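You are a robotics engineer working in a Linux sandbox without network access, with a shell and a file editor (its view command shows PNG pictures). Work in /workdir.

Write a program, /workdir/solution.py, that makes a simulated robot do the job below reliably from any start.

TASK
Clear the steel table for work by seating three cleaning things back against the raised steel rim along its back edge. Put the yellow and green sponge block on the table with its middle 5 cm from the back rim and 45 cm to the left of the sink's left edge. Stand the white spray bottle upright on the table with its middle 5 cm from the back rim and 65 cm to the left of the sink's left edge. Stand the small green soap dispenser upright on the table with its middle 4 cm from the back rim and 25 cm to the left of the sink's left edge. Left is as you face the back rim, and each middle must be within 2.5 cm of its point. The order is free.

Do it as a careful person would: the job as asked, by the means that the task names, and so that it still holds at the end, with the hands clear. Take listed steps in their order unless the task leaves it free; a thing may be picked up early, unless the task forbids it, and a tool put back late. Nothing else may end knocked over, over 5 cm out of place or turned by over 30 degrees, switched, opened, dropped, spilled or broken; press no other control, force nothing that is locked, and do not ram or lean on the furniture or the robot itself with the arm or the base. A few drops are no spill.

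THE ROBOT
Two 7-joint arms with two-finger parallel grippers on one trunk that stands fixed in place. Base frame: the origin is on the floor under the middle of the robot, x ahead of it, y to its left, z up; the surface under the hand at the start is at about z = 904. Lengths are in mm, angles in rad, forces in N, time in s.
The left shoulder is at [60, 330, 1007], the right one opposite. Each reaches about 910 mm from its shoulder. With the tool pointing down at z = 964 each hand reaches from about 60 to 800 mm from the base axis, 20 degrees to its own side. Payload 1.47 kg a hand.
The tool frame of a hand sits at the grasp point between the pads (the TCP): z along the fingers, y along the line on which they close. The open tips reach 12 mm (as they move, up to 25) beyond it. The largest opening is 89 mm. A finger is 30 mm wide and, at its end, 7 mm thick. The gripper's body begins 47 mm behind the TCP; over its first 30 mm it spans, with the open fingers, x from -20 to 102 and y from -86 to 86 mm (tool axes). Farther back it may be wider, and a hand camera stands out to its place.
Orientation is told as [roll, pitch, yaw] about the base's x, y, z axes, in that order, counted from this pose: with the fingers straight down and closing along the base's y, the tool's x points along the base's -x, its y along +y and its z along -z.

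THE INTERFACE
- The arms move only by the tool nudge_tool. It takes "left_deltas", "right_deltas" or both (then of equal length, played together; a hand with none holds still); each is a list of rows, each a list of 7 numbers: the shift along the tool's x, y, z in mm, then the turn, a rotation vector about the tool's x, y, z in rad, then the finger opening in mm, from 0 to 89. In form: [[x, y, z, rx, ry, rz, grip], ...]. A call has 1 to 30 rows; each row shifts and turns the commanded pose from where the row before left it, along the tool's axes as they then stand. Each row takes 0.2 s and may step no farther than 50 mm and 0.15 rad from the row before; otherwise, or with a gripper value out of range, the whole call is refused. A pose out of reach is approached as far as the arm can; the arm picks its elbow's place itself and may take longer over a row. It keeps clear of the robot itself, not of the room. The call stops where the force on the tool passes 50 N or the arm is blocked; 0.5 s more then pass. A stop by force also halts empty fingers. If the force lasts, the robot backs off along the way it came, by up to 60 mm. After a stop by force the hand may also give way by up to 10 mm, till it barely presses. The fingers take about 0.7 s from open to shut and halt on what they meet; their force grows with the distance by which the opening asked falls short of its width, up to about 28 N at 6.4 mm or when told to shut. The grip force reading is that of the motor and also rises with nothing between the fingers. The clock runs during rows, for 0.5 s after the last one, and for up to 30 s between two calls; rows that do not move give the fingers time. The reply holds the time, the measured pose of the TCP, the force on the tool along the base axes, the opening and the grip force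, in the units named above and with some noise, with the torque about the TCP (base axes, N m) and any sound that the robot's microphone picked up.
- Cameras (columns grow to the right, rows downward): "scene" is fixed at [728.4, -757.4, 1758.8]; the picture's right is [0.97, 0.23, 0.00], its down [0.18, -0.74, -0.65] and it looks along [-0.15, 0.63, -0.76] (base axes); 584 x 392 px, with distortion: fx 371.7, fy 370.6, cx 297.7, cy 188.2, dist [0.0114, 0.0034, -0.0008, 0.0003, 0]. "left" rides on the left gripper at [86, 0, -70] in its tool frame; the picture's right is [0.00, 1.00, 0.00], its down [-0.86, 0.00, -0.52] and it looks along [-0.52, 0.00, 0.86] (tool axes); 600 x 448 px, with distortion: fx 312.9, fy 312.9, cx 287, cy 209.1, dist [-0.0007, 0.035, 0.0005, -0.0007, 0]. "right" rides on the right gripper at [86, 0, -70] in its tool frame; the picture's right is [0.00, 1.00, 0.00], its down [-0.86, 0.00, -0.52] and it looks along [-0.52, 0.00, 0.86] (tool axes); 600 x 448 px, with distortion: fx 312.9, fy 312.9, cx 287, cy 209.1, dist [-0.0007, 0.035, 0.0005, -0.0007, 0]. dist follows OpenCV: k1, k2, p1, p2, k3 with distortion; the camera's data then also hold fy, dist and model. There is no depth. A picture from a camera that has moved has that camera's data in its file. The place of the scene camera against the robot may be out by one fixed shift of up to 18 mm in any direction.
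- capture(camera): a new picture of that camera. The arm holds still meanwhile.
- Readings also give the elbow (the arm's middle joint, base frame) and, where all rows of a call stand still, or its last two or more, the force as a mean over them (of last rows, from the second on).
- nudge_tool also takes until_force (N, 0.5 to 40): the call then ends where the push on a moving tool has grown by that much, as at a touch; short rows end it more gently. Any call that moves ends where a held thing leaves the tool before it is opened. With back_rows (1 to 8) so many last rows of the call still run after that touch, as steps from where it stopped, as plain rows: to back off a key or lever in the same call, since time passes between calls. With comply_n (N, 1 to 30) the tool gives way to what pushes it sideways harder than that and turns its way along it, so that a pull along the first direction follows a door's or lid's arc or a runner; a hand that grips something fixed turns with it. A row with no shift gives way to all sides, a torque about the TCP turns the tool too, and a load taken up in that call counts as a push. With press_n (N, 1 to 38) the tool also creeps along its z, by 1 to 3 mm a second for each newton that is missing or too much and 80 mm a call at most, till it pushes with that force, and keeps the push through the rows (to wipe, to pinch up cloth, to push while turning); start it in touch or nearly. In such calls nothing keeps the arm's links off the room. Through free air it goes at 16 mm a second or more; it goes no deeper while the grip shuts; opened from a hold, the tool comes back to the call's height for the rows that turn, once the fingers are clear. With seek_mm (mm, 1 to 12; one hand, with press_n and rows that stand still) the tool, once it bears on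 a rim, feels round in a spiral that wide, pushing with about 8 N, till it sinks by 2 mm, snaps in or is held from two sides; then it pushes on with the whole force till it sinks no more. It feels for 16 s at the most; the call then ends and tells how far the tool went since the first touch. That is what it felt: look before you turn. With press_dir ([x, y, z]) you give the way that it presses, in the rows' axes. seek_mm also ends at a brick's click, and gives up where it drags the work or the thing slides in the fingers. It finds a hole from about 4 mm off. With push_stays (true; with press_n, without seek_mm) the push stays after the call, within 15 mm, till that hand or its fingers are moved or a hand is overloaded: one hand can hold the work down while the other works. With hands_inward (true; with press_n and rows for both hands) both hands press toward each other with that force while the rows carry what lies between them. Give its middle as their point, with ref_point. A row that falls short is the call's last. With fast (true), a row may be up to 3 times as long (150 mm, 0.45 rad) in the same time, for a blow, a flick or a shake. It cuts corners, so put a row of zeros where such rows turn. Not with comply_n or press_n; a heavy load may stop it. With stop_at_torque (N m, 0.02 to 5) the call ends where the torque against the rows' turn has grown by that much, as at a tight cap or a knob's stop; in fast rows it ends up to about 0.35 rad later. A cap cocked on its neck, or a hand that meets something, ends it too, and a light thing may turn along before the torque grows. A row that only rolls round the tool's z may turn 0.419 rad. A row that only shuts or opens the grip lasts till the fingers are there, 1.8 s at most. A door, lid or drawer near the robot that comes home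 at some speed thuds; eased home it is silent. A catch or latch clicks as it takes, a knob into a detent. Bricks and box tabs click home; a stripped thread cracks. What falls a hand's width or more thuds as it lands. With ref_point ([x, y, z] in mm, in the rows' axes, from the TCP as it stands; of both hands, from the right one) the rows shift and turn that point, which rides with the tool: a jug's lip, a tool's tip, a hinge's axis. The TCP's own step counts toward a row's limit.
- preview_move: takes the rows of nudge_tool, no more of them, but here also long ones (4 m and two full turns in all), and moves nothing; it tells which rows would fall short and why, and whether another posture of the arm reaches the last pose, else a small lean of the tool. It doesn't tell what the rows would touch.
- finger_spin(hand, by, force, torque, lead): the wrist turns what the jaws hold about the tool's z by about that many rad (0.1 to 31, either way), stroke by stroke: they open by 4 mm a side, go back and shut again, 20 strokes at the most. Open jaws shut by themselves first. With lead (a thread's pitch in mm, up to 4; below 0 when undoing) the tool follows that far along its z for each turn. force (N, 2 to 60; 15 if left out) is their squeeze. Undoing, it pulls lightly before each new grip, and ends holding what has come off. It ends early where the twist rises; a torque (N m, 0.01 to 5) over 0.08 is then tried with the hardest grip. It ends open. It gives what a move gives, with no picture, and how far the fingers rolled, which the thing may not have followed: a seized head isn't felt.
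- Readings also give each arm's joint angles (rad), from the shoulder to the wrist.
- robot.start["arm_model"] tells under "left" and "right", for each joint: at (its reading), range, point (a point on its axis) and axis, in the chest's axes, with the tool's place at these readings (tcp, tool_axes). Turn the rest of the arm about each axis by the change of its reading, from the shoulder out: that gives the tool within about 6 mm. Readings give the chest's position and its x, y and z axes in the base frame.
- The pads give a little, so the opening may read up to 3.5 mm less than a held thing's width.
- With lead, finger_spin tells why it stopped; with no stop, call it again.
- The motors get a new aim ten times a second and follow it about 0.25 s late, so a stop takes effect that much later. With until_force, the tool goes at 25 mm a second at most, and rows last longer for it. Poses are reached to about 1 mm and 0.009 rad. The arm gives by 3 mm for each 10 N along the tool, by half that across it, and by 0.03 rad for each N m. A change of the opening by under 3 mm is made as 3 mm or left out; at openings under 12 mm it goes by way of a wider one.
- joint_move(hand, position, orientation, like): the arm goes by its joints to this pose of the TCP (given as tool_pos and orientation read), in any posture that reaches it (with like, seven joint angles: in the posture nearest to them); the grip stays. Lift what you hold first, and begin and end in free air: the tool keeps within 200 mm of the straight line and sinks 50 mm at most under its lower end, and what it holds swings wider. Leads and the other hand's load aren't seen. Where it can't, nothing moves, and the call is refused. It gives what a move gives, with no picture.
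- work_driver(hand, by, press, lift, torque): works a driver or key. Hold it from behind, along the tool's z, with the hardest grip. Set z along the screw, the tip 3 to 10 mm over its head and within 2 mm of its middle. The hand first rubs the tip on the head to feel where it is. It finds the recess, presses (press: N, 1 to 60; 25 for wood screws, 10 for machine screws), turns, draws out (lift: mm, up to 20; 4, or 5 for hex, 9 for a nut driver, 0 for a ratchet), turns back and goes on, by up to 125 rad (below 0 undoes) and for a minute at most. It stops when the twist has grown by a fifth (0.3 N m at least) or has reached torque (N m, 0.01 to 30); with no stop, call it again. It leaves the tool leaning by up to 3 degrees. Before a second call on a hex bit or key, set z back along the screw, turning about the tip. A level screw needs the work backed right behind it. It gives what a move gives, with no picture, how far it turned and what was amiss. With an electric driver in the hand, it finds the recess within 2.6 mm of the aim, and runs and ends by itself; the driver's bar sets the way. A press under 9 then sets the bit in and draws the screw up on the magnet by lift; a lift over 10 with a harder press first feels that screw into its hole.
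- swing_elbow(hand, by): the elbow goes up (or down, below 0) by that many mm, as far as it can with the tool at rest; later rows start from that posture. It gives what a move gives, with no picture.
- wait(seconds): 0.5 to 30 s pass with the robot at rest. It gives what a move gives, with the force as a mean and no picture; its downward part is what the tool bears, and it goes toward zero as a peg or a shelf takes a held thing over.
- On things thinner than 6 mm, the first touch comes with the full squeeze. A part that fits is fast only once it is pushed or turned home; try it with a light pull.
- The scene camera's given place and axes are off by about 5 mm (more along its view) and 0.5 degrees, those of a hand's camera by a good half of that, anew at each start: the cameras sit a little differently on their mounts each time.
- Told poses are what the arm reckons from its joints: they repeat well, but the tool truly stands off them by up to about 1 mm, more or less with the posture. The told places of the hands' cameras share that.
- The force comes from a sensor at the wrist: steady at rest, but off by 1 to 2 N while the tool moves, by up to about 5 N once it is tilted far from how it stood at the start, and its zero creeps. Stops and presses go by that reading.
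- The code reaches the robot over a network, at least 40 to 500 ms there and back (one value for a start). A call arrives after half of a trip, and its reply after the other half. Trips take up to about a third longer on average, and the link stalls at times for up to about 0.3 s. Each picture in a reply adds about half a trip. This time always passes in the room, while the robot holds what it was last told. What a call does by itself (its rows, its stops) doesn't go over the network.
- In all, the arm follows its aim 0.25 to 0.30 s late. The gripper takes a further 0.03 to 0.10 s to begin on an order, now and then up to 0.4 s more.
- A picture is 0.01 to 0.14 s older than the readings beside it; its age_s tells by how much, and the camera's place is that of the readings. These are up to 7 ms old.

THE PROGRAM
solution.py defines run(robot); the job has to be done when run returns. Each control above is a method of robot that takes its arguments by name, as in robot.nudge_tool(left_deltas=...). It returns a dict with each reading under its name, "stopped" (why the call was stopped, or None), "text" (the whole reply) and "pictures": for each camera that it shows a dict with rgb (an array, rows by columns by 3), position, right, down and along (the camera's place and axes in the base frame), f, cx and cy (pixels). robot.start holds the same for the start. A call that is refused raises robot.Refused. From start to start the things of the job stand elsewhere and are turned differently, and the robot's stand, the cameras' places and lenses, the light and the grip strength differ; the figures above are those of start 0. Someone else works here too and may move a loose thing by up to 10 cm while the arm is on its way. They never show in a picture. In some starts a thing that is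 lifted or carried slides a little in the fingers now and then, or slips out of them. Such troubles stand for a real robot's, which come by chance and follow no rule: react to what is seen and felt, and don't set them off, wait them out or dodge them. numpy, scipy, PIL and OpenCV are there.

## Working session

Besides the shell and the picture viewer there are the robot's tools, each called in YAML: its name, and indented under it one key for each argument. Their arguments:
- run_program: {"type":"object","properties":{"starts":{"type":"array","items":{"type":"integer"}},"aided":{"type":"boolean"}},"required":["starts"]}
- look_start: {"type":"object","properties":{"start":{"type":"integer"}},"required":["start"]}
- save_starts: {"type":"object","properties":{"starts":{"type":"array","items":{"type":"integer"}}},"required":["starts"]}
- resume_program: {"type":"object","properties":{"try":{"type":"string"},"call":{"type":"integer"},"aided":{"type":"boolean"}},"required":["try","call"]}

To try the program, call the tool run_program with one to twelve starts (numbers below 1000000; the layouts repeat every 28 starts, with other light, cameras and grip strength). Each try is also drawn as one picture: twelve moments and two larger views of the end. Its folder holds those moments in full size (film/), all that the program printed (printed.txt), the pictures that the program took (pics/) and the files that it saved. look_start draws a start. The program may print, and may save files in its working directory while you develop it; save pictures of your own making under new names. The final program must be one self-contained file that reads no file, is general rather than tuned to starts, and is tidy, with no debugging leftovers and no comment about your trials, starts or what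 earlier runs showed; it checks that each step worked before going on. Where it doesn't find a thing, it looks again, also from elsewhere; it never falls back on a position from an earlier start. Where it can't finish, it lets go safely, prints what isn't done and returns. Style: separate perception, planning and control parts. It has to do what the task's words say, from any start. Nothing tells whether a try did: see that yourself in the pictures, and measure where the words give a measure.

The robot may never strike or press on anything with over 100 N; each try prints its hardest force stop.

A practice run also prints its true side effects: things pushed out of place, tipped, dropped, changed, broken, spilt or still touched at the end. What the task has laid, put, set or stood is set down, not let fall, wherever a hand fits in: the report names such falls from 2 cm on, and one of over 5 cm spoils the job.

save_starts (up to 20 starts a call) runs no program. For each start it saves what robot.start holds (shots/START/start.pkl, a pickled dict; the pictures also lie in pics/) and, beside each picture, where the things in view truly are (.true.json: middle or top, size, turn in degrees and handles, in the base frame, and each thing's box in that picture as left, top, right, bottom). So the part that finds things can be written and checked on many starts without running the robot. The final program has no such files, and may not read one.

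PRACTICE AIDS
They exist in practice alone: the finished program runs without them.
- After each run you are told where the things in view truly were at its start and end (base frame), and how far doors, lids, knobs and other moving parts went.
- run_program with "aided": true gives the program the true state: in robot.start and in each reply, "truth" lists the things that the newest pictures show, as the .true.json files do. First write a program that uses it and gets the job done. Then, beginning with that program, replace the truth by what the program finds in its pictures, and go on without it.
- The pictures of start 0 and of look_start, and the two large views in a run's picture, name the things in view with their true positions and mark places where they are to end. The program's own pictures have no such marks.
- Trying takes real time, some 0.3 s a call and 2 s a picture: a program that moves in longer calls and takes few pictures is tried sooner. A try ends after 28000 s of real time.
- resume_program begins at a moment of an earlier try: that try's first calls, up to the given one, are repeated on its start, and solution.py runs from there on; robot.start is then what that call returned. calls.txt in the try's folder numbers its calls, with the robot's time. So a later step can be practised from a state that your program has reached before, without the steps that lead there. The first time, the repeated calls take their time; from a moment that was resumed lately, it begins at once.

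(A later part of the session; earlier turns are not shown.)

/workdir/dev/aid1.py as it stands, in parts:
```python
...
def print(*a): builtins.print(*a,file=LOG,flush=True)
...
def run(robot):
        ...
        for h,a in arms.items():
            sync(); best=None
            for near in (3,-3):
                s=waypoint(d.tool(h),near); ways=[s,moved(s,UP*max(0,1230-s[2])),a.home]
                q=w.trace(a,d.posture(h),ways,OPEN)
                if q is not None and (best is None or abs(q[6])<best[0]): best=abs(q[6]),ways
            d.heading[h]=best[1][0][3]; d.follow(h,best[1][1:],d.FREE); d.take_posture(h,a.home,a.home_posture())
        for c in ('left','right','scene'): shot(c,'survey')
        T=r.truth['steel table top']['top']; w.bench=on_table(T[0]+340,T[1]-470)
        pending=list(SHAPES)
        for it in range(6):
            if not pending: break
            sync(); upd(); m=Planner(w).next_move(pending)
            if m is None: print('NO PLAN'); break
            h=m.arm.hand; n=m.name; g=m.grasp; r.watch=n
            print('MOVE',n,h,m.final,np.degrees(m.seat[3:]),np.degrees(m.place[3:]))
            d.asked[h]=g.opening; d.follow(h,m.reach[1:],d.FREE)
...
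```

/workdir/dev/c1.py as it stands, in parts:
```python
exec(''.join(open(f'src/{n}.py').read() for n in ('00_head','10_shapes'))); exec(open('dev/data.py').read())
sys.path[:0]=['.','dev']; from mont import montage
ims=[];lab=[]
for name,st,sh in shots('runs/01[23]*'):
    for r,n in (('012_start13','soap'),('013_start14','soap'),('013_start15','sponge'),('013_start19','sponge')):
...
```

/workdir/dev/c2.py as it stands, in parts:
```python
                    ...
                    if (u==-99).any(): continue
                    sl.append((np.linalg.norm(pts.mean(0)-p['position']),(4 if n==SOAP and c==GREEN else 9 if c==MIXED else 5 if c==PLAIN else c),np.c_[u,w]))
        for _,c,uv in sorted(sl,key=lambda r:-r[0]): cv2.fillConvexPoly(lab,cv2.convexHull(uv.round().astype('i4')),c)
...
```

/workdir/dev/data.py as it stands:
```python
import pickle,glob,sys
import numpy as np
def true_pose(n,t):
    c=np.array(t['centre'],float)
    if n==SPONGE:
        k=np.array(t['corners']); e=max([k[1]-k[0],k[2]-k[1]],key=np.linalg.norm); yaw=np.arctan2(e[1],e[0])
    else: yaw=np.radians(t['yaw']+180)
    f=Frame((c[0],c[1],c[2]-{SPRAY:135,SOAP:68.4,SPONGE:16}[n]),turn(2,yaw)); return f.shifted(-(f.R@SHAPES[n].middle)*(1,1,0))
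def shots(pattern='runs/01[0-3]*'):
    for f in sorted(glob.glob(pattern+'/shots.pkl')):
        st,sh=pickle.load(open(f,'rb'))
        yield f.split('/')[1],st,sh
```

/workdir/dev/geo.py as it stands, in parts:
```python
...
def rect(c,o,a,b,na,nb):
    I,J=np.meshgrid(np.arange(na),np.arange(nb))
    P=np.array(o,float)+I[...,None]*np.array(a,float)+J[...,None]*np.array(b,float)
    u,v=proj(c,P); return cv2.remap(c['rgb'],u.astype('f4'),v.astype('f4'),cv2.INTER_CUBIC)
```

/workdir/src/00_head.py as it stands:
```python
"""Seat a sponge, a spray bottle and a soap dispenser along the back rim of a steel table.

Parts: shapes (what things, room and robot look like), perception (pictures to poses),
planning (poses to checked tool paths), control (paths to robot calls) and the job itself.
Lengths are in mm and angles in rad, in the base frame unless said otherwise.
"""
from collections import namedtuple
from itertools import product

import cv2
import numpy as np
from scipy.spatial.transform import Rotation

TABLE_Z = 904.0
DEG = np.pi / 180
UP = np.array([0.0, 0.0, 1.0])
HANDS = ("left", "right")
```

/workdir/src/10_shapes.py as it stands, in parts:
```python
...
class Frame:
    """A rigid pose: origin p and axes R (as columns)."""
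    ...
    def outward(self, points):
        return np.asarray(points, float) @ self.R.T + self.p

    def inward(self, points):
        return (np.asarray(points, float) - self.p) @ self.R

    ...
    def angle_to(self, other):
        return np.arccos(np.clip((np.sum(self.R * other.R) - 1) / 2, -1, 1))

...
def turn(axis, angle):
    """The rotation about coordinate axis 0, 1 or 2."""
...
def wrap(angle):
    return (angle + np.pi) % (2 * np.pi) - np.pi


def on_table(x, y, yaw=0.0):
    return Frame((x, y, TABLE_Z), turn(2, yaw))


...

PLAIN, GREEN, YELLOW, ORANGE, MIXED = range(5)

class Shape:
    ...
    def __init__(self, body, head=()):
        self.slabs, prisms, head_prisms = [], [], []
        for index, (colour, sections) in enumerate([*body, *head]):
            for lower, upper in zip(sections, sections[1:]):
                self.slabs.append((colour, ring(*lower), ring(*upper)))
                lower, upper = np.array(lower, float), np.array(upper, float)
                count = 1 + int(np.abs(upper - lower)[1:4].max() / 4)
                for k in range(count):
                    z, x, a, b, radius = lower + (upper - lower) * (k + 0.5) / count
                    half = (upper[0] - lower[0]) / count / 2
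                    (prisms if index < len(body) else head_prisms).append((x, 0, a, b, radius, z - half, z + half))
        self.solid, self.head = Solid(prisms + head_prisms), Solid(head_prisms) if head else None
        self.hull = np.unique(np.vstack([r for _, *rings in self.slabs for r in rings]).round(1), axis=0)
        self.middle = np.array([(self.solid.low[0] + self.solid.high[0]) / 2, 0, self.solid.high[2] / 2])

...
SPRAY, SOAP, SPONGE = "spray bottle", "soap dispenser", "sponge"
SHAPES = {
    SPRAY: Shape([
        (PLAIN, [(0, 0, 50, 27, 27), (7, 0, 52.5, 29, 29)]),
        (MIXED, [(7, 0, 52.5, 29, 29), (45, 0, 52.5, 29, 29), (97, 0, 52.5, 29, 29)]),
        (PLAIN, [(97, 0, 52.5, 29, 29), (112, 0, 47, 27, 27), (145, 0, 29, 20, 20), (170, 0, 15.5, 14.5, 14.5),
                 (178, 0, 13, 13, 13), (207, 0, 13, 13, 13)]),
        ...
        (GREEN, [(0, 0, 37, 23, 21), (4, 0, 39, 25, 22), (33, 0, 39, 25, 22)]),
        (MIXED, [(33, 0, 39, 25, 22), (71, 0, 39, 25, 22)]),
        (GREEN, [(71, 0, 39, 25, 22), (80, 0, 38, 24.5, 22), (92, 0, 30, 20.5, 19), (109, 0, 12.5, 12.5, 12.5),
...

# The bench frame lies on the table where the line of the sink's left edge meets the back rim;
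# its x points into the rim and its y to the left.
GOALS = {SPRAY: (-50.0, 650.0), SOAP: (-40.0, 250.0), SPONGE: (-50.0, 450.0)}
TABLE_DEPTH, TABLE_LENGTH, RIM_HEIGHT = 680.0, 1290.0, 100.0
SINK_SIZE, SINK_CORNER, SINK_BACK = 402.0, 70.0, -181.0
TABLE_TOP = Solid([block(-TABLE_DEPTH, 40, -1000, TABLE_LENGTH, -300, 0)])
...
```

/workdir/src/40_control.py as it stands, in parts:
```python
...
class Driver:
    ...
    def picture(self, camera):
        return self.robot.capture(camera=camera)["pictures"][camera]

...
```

View /workdir/v/a.png

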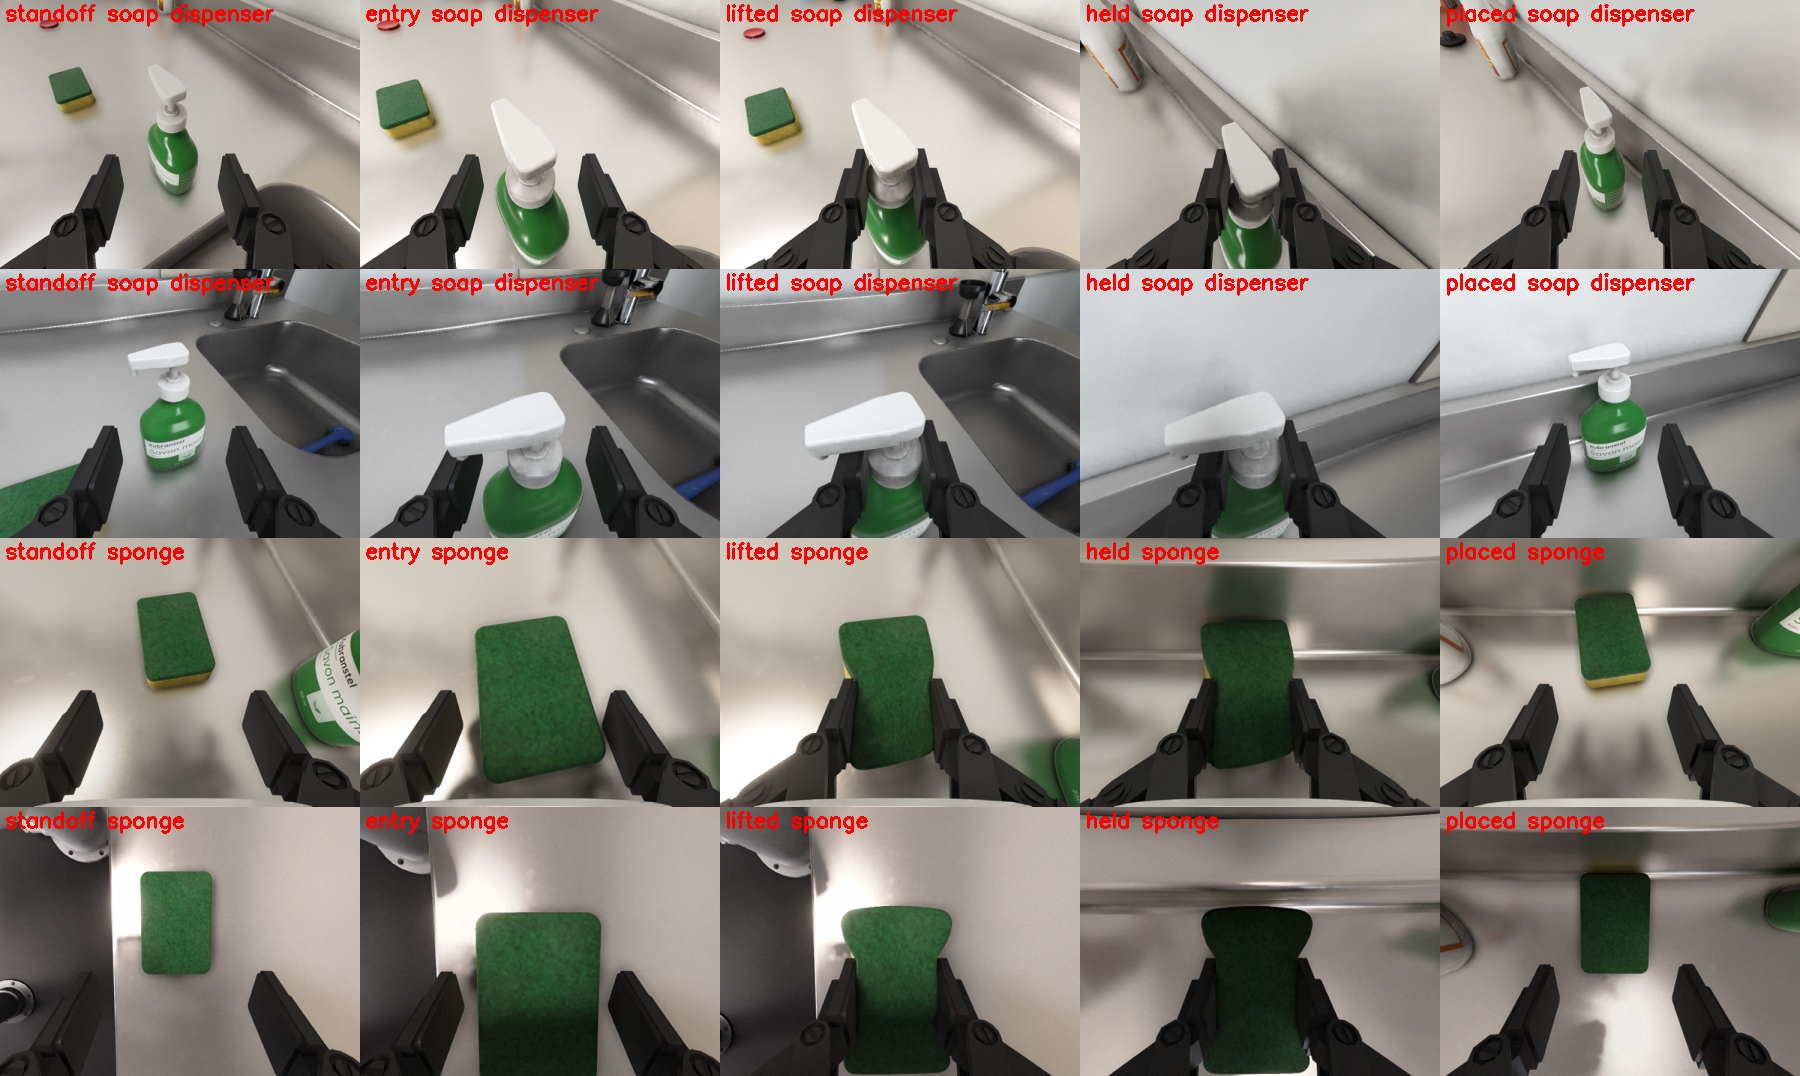

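```bash
cd /workdir && cat > dev/c3.py <<'E'
exec(''.join(open(f'src/{n}.py').read() for n in ('00_head','10_shapes'))); exec(open('dev/data.py').read())
sys.path[:0]=['.','dev']; from mont import montage; import geo
A=[];B=[];C=[];D=[]
for name,st,sh in shots('runs/01[23]*'):
    T=sh[-1]['truth']['steel table top']['top']; O=np.array([T[0]+340,T[1]-470,904.])
    for x in sh:
        if x['cam']=='scene' or x['tag']!='survey': continue
        p={k:np.array(v) for k,v in x['pic'].items()}; y0=p['position'][1]-O[1]
        im=geo.rect(p,O+(-40,max(y0-100,0),0),(0.5,0,0),(0,4,0),480,50); A.append(np.repeat(np.median(im,0)[None],12,0).astype('u1'))
        if x['cam']=='right':
            im=geo.rect(p,O+(-380,40,0),(0,-0.25,0),(3,0,0),320,40); B.append(np.repeat(np.median(im,0)[None],24,0).astype('u1'))
            im=geo.rect(p,O+(-221,-160,0),(0.25,0,0),(0,3,0),320,30); C.append(np.repeat(np.median(im,0)[None],24,0).astype('u1'))
            im=geo.rect(p,O+(-623,-330,0),(0.25,0,0),(0,3,0),320,90); D.append(np.repeat(np.median(im,0)[None],24,0).astype('u1'))
ims=[np.vstack(a)[:,:,::-1].copy() for a in (A,B,C,D)]
for k in (80,280): ims[0][::6,k]=(0,0,255)
for i in ims[1:]: i[::6,160]=(0,0,255)
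cv2.imwrite('v/a.png',cv2.resize(np.hstack(ims),None,fx=1.25,fy=1.5))
E
python3 dev/c3.py
```

```text
(no output)
```

View /workdir/v/a.png

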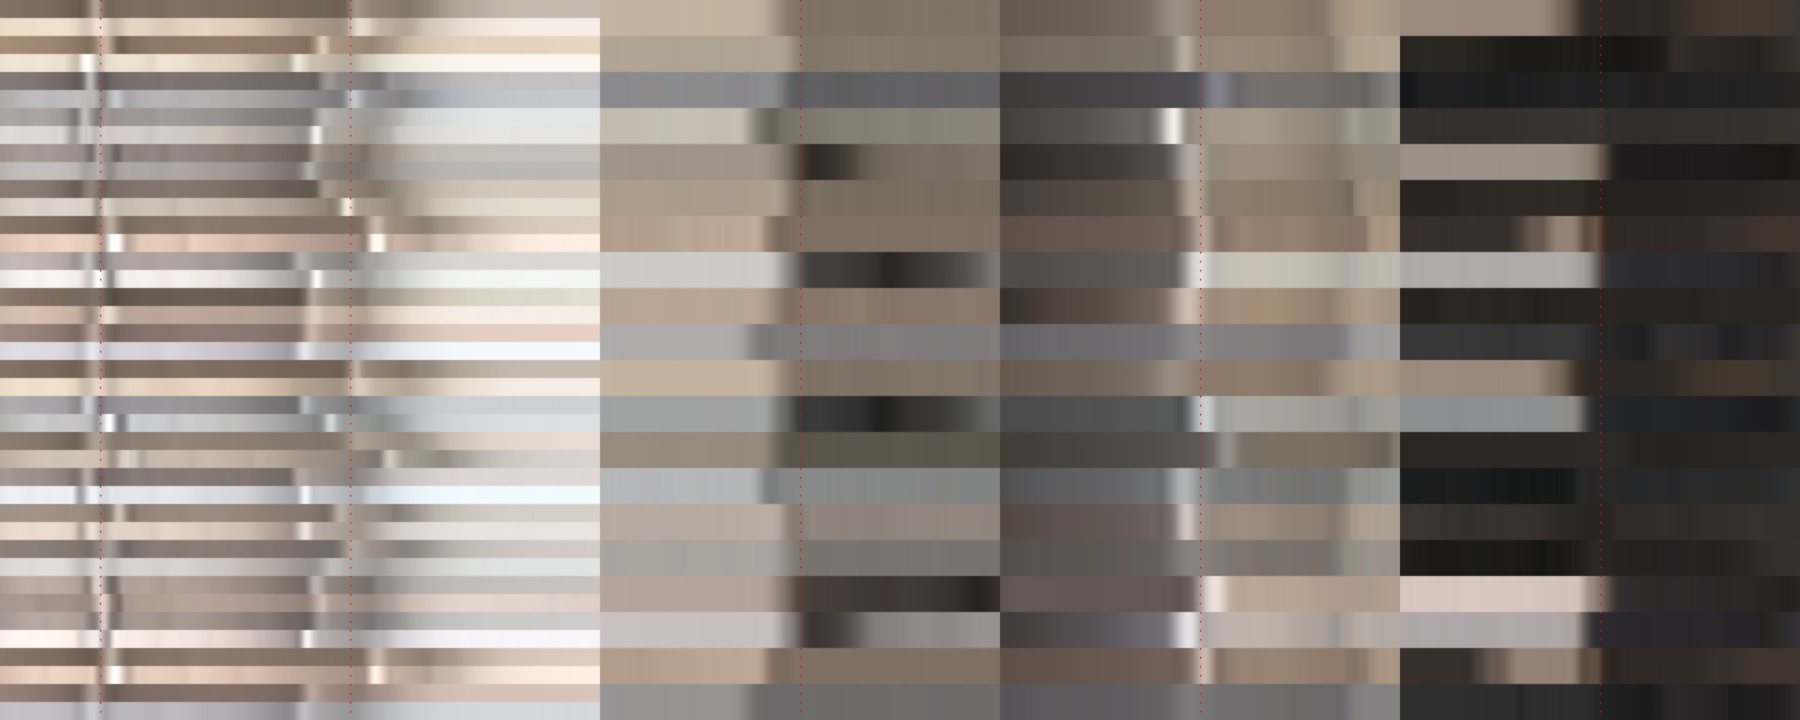

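```bash
cd /workdir && python3 - <<'E'
s=open('src/10_shapes.py').read()
s=s.replace("PLAIN, GREEN, YELLOW, ORANGE, MIXED = range(5)","PLAIN, GREEN, YELLOW, ORANGE, PARTLY_GREEN, PARTLY_ORANGE = range(1, 7)")
s=s.replace("(MIXED, [(7, 0, 52.5","(PARTLY_ORANGE, [(7, 0, 52.5").replace("(MIXED, [(33, 0, 39","(PARTLY_GREEN, [(33, 0, 39")
s=s.replace("SINK_SIZE, SINK_CORNER, SINK_BACK = 402.0, 70.0, -181.0","SINK_MIDDLE, SINK_HALF, SINK_CORNER = (-385.0, -197.0), 200.0, 70.0        # its outline as it looks from above")
s=s.replace("""        self.solid, self.head""","""        self.colours = [colour for colour, _, _ in self.slabs]
        self.corners = np.array([np.vstack(rings) for _, *rings in self.slabs])
        self.solid, self.head""")
s=s.replace("np.unique(np.vstack([r for _, *rings in self.slabs for r in rings]).round(1), axis=0)","np.unique(self.corners.reshape(-1, 3).round(1), axis=0)")
open('src/10_shapes.py','w').write(s)
E
cat > src/20_perception.py <<'E'


# ======================================================================================
# Perception
# ======================================================================================

def ramp(value, start, end):
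    """0 at `start`, 1 at `end` and level beyond them."""
    return np.clip((value - start) / (end - start), 0, 1)


class View:
    """An undistorted picture, its camera and what each pixel says about colours and edges."""

    def __init__(self, picture, shrink=1):
        self.camera = Frame(picture["position"], np.column_stack([picture[k] for k in ("right", "down", "along")]))
        focal, centre = np.array([picture["f"], picture["fy"]]), np.array([picture["cx"], picture["cy"]])
        lens = np.array([[focal[0], 0, centre[0]], [0, focal[1], centre[1]], [0, 0, 1]])
        rgb = cv2.undistort(np.asarray(picture["rgb"], np.float32), lens, np.array(picture["dist"], float))
        rgb = cv2.resize(rgb, None, fx=1 / shrink, fy=1 / shrink, interpolation=cv2.INTER_AREA)
        rgb = cv2.GaussianBlur(rgb, (0, 0), 0.7 / shrink)
        self.focal, self.centre = focal / shrink, (centre + 0.5) / shrink - 0.5
        self.size = np.array(rgb.shape[1::-1])
        grey = rgb.mean(axis=2)
        lit = rgb[(grey >= min(80, np.median(grey))) & (rgb.max(axis=2) <= max(245, np.median(rgb.max(axis=2))))] + 1
        logs = np.log(rgb / np.median(lit / lit.mean(axis=1, keepdims=True), axis=0) + 12)
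        a, b = logs[..., 1] - logs[..., 0], logs[..., 1] - logs[..., 2]
        hue, strength = np.degrees(np.arctan2(b, a)) % 360, np.hypot(a, b)

        def tint(low, high, least):
            return ramp(hue, low - 5, low + 5) * ramp(hue, high + 5, high - 5) * ramp(strength, least - 0.1, least + 0.1)

        green, yellow, orange, self.red = tint(18, 72, 0.38), tint(72, 108, 0.38), tint(110, 158, 0.5), tint(166, 205, 0.5)
        self.masks = {GREEN: green, YELLOW: yellow, ORANGE: orange}
        self.dark = ramp(grey / np.median(lit), 0.5, 0.36) * ramp(strength, 0.35, 0.2)
        self.shade = np.log(grey + 20)
        # The fingers are dark and may hide anything, so a dark pixel speaks against no colour.
        seen = 1 - self.dark
        self.evidence = np.zeros((7, *grey.shape), np.float32)
        for colour, mask in self.masks.items():
            self.evidence[colour] = mask - (1 - mask) * seen
        self.evidence[PLAIN] = -(green + yellow + orange + self.red)
        self.evidence[PARTLY_GREEN], self.evidence[PARTLY_ORANGE] = green, 0.7 * (orange + yellow)
        smooth = cv2.GaussianBlur(self.shade, (0, 0), 0.9)
        slope = np.hypot(*np.gradient(smooth))
        self.edges = (ramp(slope, 0.006, 0.035) - 0.3) * cv2.erode(seen, np.ones((5, 5)))

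    def project(self, points):
        """Pixels of points; those behind the camera land far outside the picture."""
        local = self.camera.inward(points)
        return local[..., :2] / np.maximum(local[..., 2:], 10) * self.focal + self.centre

    def at_height(self, pixel, height):
        """The point that a pixel shows at a height over the table, or None if it looks past that level."""
        ray = self.camera.R @ np.append((np.asarray(pixel) - self.centre) / self.focal, 1)
        length = (TABLE_Z + height - self.camera.p[2]) / ray[2]
        return self.camera.p + length * ray if 0 < length < 2000 else None

    def sample(self, image, points):
        """An image's values at a grid of points; NaN outside the picture."""
        pixels = np.clip(self.project(points), -10, 2000).astype(np.float32)
        return cv2.remap(image.astype(np.float32), pixels, None, cv2.INTER_LINEAR, borderValue=np.nan)

    def compare(self, shape, pose):
        """Draws a thing and holds it against the picture: (score, coloured pixels, their score)."""
        corners = pose.outward(shape.corners)
        pixels = np.clip(self.project(corners), -2000, 2000)
        low = np.maximum(pixels.min(axis=(0, 1)) - 2, 0).astype(int)
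        high = np.minimum(pixels.max(axis=(0, 1)) + 3, self.size).astype(int)
        if np.any(high - low < 3):
            return np.zeros(3)
        drawn = np.zeros((high - low)[::-1], np.uint8)
        outlines = ((pixels - low) * 16).round().astype(np.int32)
        for index in np.argsort(-np.linalg.norm(corners.mean(axis=1) - self.camera.p, axis=1)):
            cv2.fillConvexPoly(drawn, cv2.convexHull(outlines[index]), shape.colours[index], shift=4)
        window = np.s_[low[1]:high[1], low[0]:high[0]]
        votes = np.take_along_axis(self.evidence[(slice(None), *window)], drawn[None], axis=0)[0]
        coloured = votes[(drawn >= GREEN) & (drawn <= ORANGE)]
        body = np.minimum(drawn, 1)
        outline = body > cv2.erode(body, cv2.getStructuringElement(cv2.MORPH_CROSS, (3, 3)))
        return np.array([votes.sum() + self.edges[window][outline].sum(), np.abs(coloured).sum(), coloured.sum()])


def blobs(mask, least):
    """(centre, pixels) of each patch of a soft mask that has at least so many pixels."""
    count, labels, stats, centres = cv2.connectedComponentsWithStats((mask > 0.5).astype(np.uint8))
    return [(centres[k], np.argwhere(labels == k)[:, ::-1]) for k in range(1, count) if stats[k, 4] >= least]


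def climb(score, steps, halvings):
    """The offsets near zero at which `score` is highest, found with steps that halve."""
    best, steps = np.zeros(len(steps)), np.diag(np.array(steps, float))
    top = score(best)
    for _ in range(halvings):
        for _ in range(8):
            before = top
            for step in steps:
                for trial in (best + step, best - step):
                    value = score(trial)
                    if value > top:
                        best, top = trial, value
                        break
            if top == before:
                break
        steps /= 2
    return best


def find_sink(views):
    """The bench frame at which the sink's outline best parts bright steel from the darker basin."""
    cell = 2.5
    xs, ys = np.arange(0, 1200, cell), np.arange(-1250, 450, cell)
    grid = np.stack(np.broadcast_arrays(xs[:, None], ys, TABLE_Z), axis=-1)
    slopes, counts = np.zeros((2, *grid.shape[:2]), np.float32), np.zeros(grid.shape[:2])
    for view in views:
        slope = np.array(np.gradient(cv2.GaussianBlur(view.sample(view.shade, grid), (0, 0), 1.0)))
        length = np.hypot(*slope)
        slopes += np.nan_to_num(slope / (length + 0.05))
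        counts += np.isfinite(length)
    slopes /= np.sqrt(np.maximum(counts, 1))
    straight, quarter = SINK_HALF - SINK_CORNER, np.linspace(0, np.pi / 2, 12)
    normals = np.vstack([np.tile((1, 0), (30, 1)), np.column_stack([np.cos(quarter), np.sin(quarter)])])
    points = np.column_stack([np.full(42, straight), np.r_[np.linspace(-straight, straight, 30), [straight] * 12]])
    sides = [turn(2, k * np.pi / 2)[:2, :2].T for k in range(4)]
    points = np.vstack([(points + SINK_CORNER * normals) @ side for side in sides]) + SINK_MIDDLE
    normals = np.vstack([normals @ side for side in sides])

    def scores(origins, yaw):
        R = turn(2, yaw)[:2, :2].T
        cells = ((origins[:, None] + points @ R - (xs[0], ys[0]))[..., ::-1] / cell).astype(np.float32)
        return sum(cv2.remap(slope, cells, None, cv2.INTER_LINEAR) @ part for slope, part in zip(slopes, (normals @ R).T))

    origins = np.array(list(product(np.arange(650, 1100, 5.0), np.arange(-850, 200, 5.0))))
    rough = [(scores(origins, yaw), yaw) for yaw in np.arange(-12, 13, 2) * DEG]
    values, yaw = max(rough, key=lambda row: row[0].max())
    start = np.append(origins[values.argmax()], yaw)
    x, y, yaw = start + climb(lambda d: scores((start + d)[None, :2], (start + d)[2])[0], (3, 3, 0.5 * DEG), 3)
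    return on_table(x, y, yaw) if values.max() > 25 else None


def find_bench(views):
    """The bench frame from the sink's outline and the bright line at the foot of the rim, or None."""
    sink = find_sink(views)
    if sink is None:
        return None
    across, feet = np.arange(-45.0, 46.0), []
    for view, shift in product(views, (-150, 0, 150)):
        along = sink.inward(view.camera.p)[1] + shift + np.arange(-70.0, 71.0, 5.0)
        strip = view.sample(view.shade, sink.outward(np.stack(np.broadcast_arrays(across, along[:, None], 0), axis=-1)))
        if np.isfinite(strip).all() and -100 < along.mean() < TABLE_LENGTH - 250:
            profile = np.median(strip, axis=0)
            ridge = (2 * profile[6:-6] - profile[:-12] - profile[12:])[9:-9]
            if ridge.max() > 0.06:
                feet.append((across[15 + ridge.argmax()] + 1, along.mean()))
    if len(feet) < 2:
        return None
    x, y = np.transpose(feet)
    good = np.abs(x - np.median(x)) < 16
    feet = sink.outward(np.column_stack([x, y, np.zeros(len(x))])[good])
    yaw = -np.polyfit(feet[:, 1], feet[:, 0], 1)[0] if np.ptp(feet[:, 1]) > 400 else sink.yaw
    axes = on_table(0, 0, yaw if abs(yaw) > 1.2 * DEG else 0.0)     # less than that is the cameras' own error
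    edge = sink.outward((SINK_MIDDLE[0], 0, 0))
    return axes * Frame((axes.inward(feet)[:, 0].mean(), axes.inward(edge)[1], 0))


def on_work_top(bench, point):
    x, y, _ = bench.inward(point)
    return -TABLE_DEPTH < x < 0 and -150 < y < TABLE_LENGTH - 190


def find_litter(views, bench):
    """Small red or black things on the table, as rows (x, y, radius, height)."""
    found = []
    for view in views:
        for mask, height in ((view.red, 8), (view.dark, 30)):
            for centre, pixels in blobs(mask, 60):
                place = view.at_height(centre, height / 2)
                if place is None or not on_work_top(bench, place) or bench.inward(place)[1] < 40:
                    continue
                scale = view.camera.inward(place)[2] / view.focal[0]
                radius = scale * cv2.minEnclosingCircle(pixels.astype(np.float32))[1]
                filled = len(pixels) * scale ** 2 / (np.pi * radius ** 2)
                if 15 < radius < 60 and filled > (0.3 if mask is view.red else 0.6):
                    found.append((filled, *place[:2], radius + 3, height))
    litter = []
    for _, *item in sorted(found, reverse=True):
        if all(np.hypot(item[0] - x, item[1] - y) > radius for x, y, radius, _ in litter):
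            litter.append(tuple(item))
    return litter


Sighting = namedtuple("Sighting", "pose score pixels match")


def weigh(name, views, pose):
    """How well a pose explains the views; one in which the thing is hidden counts only a little against it."""
    rows = np.array([view.compare(SHAPES[name], pose) for view in views])
    weights = np.where(rows[:, 0] < 0, 0.3, 1.0)
    score, pixels, matched = weights @ rows
    return Sighting(pose, score, pixels, matched / max(pixels, 1))


def fit_standing(name, views, pose, step=8.0):
    """The best sighting of a thing that stands on the table near a pose."""
    def at(change):
        return on_table(*(pose.p[:2] + turn(2, bearing)[:2, :2] @ change[:2]), pose.yaw + change[2])

    bearing = np.arctan2(*(pose.p - views[0].camera.p)[1::-1])
    return weigh(name, views, at(climb(lambda d: weigh(name, views, at(d)).score, (step, step, 1.5 * step * DEG), 4)))


def search(name, views, bench):
    """Sightings of a standing thing anywhere on the table, best first, grown from patches of its colours."""
    colour, marks = MARKS[name]
    guesses = {}
    for view in views:
        for (centre, _), (ahead, height) in product(blobs(view.masks[colour], 8), marks):
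            point = view.at_height(centre, height)
            for yaw in range(0, 360, 30) if point is not None else ():
                pose = on_table(*point[:2], yaw * DEG) * Frame((-ahead, 0, 0))
                if on_work_top(bench, pose.p):
                    guesses[(*(pose.p[:2] / 10).round(), yaw)] = pose
    ranked, tried = sorted((weigh(name, views, pose) for pose in guesses.values()), key=lambda s: -s.score), []
    for guess in ranked:
        if len(tried) < 6 and all(np.linalg.norm(guess.pose.p - pose.p) > 40 or guess.pose.angle_to(pose) > 1.2
                                  for pose in tried):
            tried.append(guess.pose)
    return sorted((fit_standing(name, views, pose) for pose in tried), key=lambda s: -s.score)


def is_sure(sighting):
    return sighting.pixels > 100 and sighting.match > 0.3 and sighting.score > 100


def find_things(views, bench):
    """The poses of the job's things that the views show for sure; no two take the same place."""
    choices = [[s for s in search(name, views, bench) if is_sure(s)] + [None] for name in SHAPES]

    def worth(choice):
        found = [s for s in choice if s]
        apart = all(np.linalg.norm(a.pose.p - b.pose.p) > 50 for a, b in combinations(found, 2))
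        return sum(s.score for s in found) * apart

    return {name: s.pose for name, s in zip(SHAPES, max(product(*choices), key=worth)) if s}


def fit_held(name, view, tool, load):
    """The pose in the tool's frame of a held thing that may have slid or swung since it was at `load`."""
    def at(change):
        return Frame((change[0], 0, change[1]), turn(1, change[2])) * load * Frame(R=turn(2, change[3]))

    def score(change):
        return view.compare(SHAPES[name], tool * at(change))[0] - 1.5 * np.sum((change / (3, 3, DEG, 2 * DEG)) ** 2)

    return weigh(name, [view], tool * at(climb(score, (6, 4, 3 * DEG, 6 * DEG), 3)))
E
python3 - <<'E'
s=open('/workdir/src/10_shapes.py').read()
s=s.replace("\n# The bench frame lies on","""# Where each thing shows its colour: (colour, [(distance ahead of its axis, height)]).
MARKS = {SPRAY: (ORANGE, [(52, 260), (42, 222), (0, 218), (0, 55)]), SOAP: (GREEN, [(0, 85), (0, 45)]),
         SPONGE: (GREEN, [(0, 32)])}

# The bench frame lies on""")
open('/workdir/src/10_shapes.py','w').write(s)
E
sed -i 's/from itertools import product/from itertools import combinations, product/' src/00_head.py
cat > dev/tp1.py <<'E'
exec(''.join(open(f'src/{n}.py').read() for n in ('00_head','10_shapes','20_perception'))); exec(open('dev/data.py').read())
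import time
np.set_printoptions(precision=1,suppress=True,linewidth=200)
for name,st,sh in shots('runs/01[023]*'):
    T=sh[-1]['truth']['steel table top']['top']; O=np.array([T[0]+340,T[1]-470,904.])
    t0=time.time(); V=[View(x['pic']) for x in sh if x['cam']!='scene' and x['tag']=='survey']; truth=[x for x in sh if x['tag']=='survey'][-1]['truth']
    k=find_sink(V); b=find_bench(V); t1=time.time()
    line='%-12s sink %s %.1f bench %s '%(name,(k.p-O)[:2],k.yaw/DEG,None if b is None else ((b.p-O)[:2],round(b.yaw/DEG,1)))
    b=b or k
    f=find_things(V,b)
    for n in SHAPES:
        P=true_pose(n,truth[n])
        line+='| %s '%n[:3]+('-' if n not in f else '%s %d'%((f[n].p-P.p)[:2].round(),wrap((f[n].yaw-P.yaw)*(1+(n==SPONGE)))/DEG/(1+(n==SPONGE))))
    print(line.replace('array',''),[tuple(int(v) for v in l) for l in find_litter(V,b)],'%.1f %.1f'%(t1-t0,time.time()-t1))
E
OMP_NUM_THREADS=1 python3 dev/tp1.py | sed 's/  */ /g'
```

```text
010_start0 sink [0. 2.8] 0.0 bench (([-0.7, 2.8]), np.float64(0.0)) | spr -| soa -| spo [-2. 2.] 0 [(637, 301, 27, 8), (754, 386, 34, 30)] 4.0 1.8
012_start10 sink [-5. 5.] 0.0 bench (([0.3, 5. ]), np.float64(0.0)) | spr -| soa [ 1. -3.] 19| spo [-1. 3.] 0 [(595, 251, 28, 8), (805, 337, 34, 30)] 3.5 1.0
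012_start11 sink [ 4.2 -11.5] -1.9 bench (([-0.7, 1.1]), np.float64(0.0)) | spr -| soa [5. 4.] -178| spo [6. 4.] -1 [(713, 338, 34, 30), (405, 381, 30, 8)] 3.7 1.0
012_start12 sink [5. 2.] 0.0 bench (([2.8, 2. ]), np.float64(0.0)) | spr -| soa [ 3. -3.] 0| spo - [(755, 383, 35, 30), (316, 293, 30, 8)] 3.3 0.7
012_start13 sink [-2.8 12. ] 0.0 bench (([-2.1, 12. ]), np.float64(0.0)) | spr -| soa [-1. 4.] 4| spo [-2. 2.] 0 [(446, 328, 29, 8), (754, 483, 36, 30)] 2.7 0.7
012_start3 sink [0. 4.2] 0.0 bench (([3.4, 4.2]), np.float64(0.0)) | spr [157. 199.] -87| soa [ 3. -3.] 1| spo [ 3. -3.] 0 [(708, 533, 36, 30)] 3.2 0.6
012_start4 sink [-1.5 1.5] 0.0 bench (([3.3, 1.5]), np.float64(0.0)) | spr [1. 2.] 7| soa [ 1. -1.] 13| spo [-1. 2.] 0 [(620, 304, 27, 8), (756, 389, 34, 30)] 3.0 1.4
012_start5 sink [0. 7.2] 0.0 bench (([6. , 7.2]), np.float64(0.0)) | spr [ 3. -4.] 0| soa [2. 2.] 1| spo [5. 2.] -1 [(809, 385, 34, 30), (498, 130, 30, 8)] 3.7 1.0
012_start6 sink [0. 1.5] 0.0 bench (([0.6, 1.5]), np.float64(0.0)) | spr -| soa -| spo [ 1. -0.] 0 [(705, 629, 36, 30), (469, 544, 28, 8)] 3.8 0.7
012_start7 sink [-5. 4.2] 0.0 bench (([0.8, 4.2]), np.float64(0.0)) | spr [1. 2.] -3| soa [1. 0.] -168| spo [-4. 4.] 0 [(398, 266, 29, 8), (707, 438, 35, 30)] 3.4 0.8
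012_start8 sink [4.2 1.5] -1.6 bench (([-1.8, 12.4]), np.float64(0.0)) | spr [ 1. -0.] -3| soa [4. 4.] 20| spo [2. 1.] 1 [(469, 250, 29, 8), (708, 336, 34, 30)] 3.3 1.1
013_start10 sink [-5.8 5. ] 0.0 bench (([0.1, 5. ]), np.float64(0.0)) | spr -| soa [ 3. -3.] 27| spo [0. 2.] 0 [(595, 250, 28, 8), (805, 336, 35, 30)] 4.2 1.0
013_start14 sink [0. 0.] 0.0 bench (([-0.2, 0. ]), np.float64(0.0)) | spr -| soa [-7. 1.] 178| spo [-6. 0.] -1 [(704, 635, 36, 30), (197, 544, 28, 8)] 3.7 0.7
013_start15 sink [5.8 5. ] 0.0 bench (([6.2, 5. ]), np.float64(0.0)) | spr -| soa -| spo [6. 1.] 0 [(496, 143, 29, 8), (805, 389, 33, 30)] 3.5 1.0
013_start16 sink [-3.5 7.2] 0.0 bench (([-2.5, 7.2]), np.float64(0.0)) | spr -| soa [-4. 5.] 4| spo [-4. 6.] 0 [(704, 340, 35, 30), (274, 249, 30, 8)] 3.5 1.1
013_start17 sink [-2.8 2.2] 0.0 bench (([3.8, 2.2]), np.float64(0.0)) | spr [ 5. -6.] 0| soa [ 1. -3.] 1| spo [ 3. -5.] -1 [(713, 387, 35, 30), (397, 140, 30, 8)] 3.9 1.2
013_start18 sink [ 4.2 -9.2] -2.0 bench (([2.3, 4.2]), np.float64(0.0)) | spr -| soa -| spo [ 3. -5.] 0 [(762, 331, 34, 30), (384, 244, 28, 8)] 3.5 0.8
013_start19 sink [2.8 1.5] 0.0 bench (([1. , 1.5]), np.float64(0.0)) | spr -| soa [ 2. -4.] 5| spo [-2. -8.] 0 [(705, 732, 38, 30), (397, 505, 30, 8)] 3.3 0.5
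013_start20 sink [-2.2 1.5] 0.0 bench (([3.1, 1.5]), np.float64(0.0)) | spr -| soa [4. 2.] -12| spo [ 4. -2.] 0 [(710, 534, 36, 30), (332, 450, 31, 8)] 3.2 0.8
013_start5 sink [0. 7.2] 0.0 bench (([6.8, 7.2]), np.float64(0.0)) | spr [ 4. -3.] 0| soa [2. 1.] 0| spo [4. 2.] 0 [(809, 385, 34, 30), (498, 130, 30, 8)] 3.4 1.1
013_start8 sink [5. 1.5] -2.0 bench (([-1.7, 14.9]), np.float64(0.0)) | spr [2. 1.] -1| soa [3. 4.] 18| spo [1. 2.] 0 [(469, 250, 29, 8), (707, 337, 34, 30)] 3.5 1.0
```

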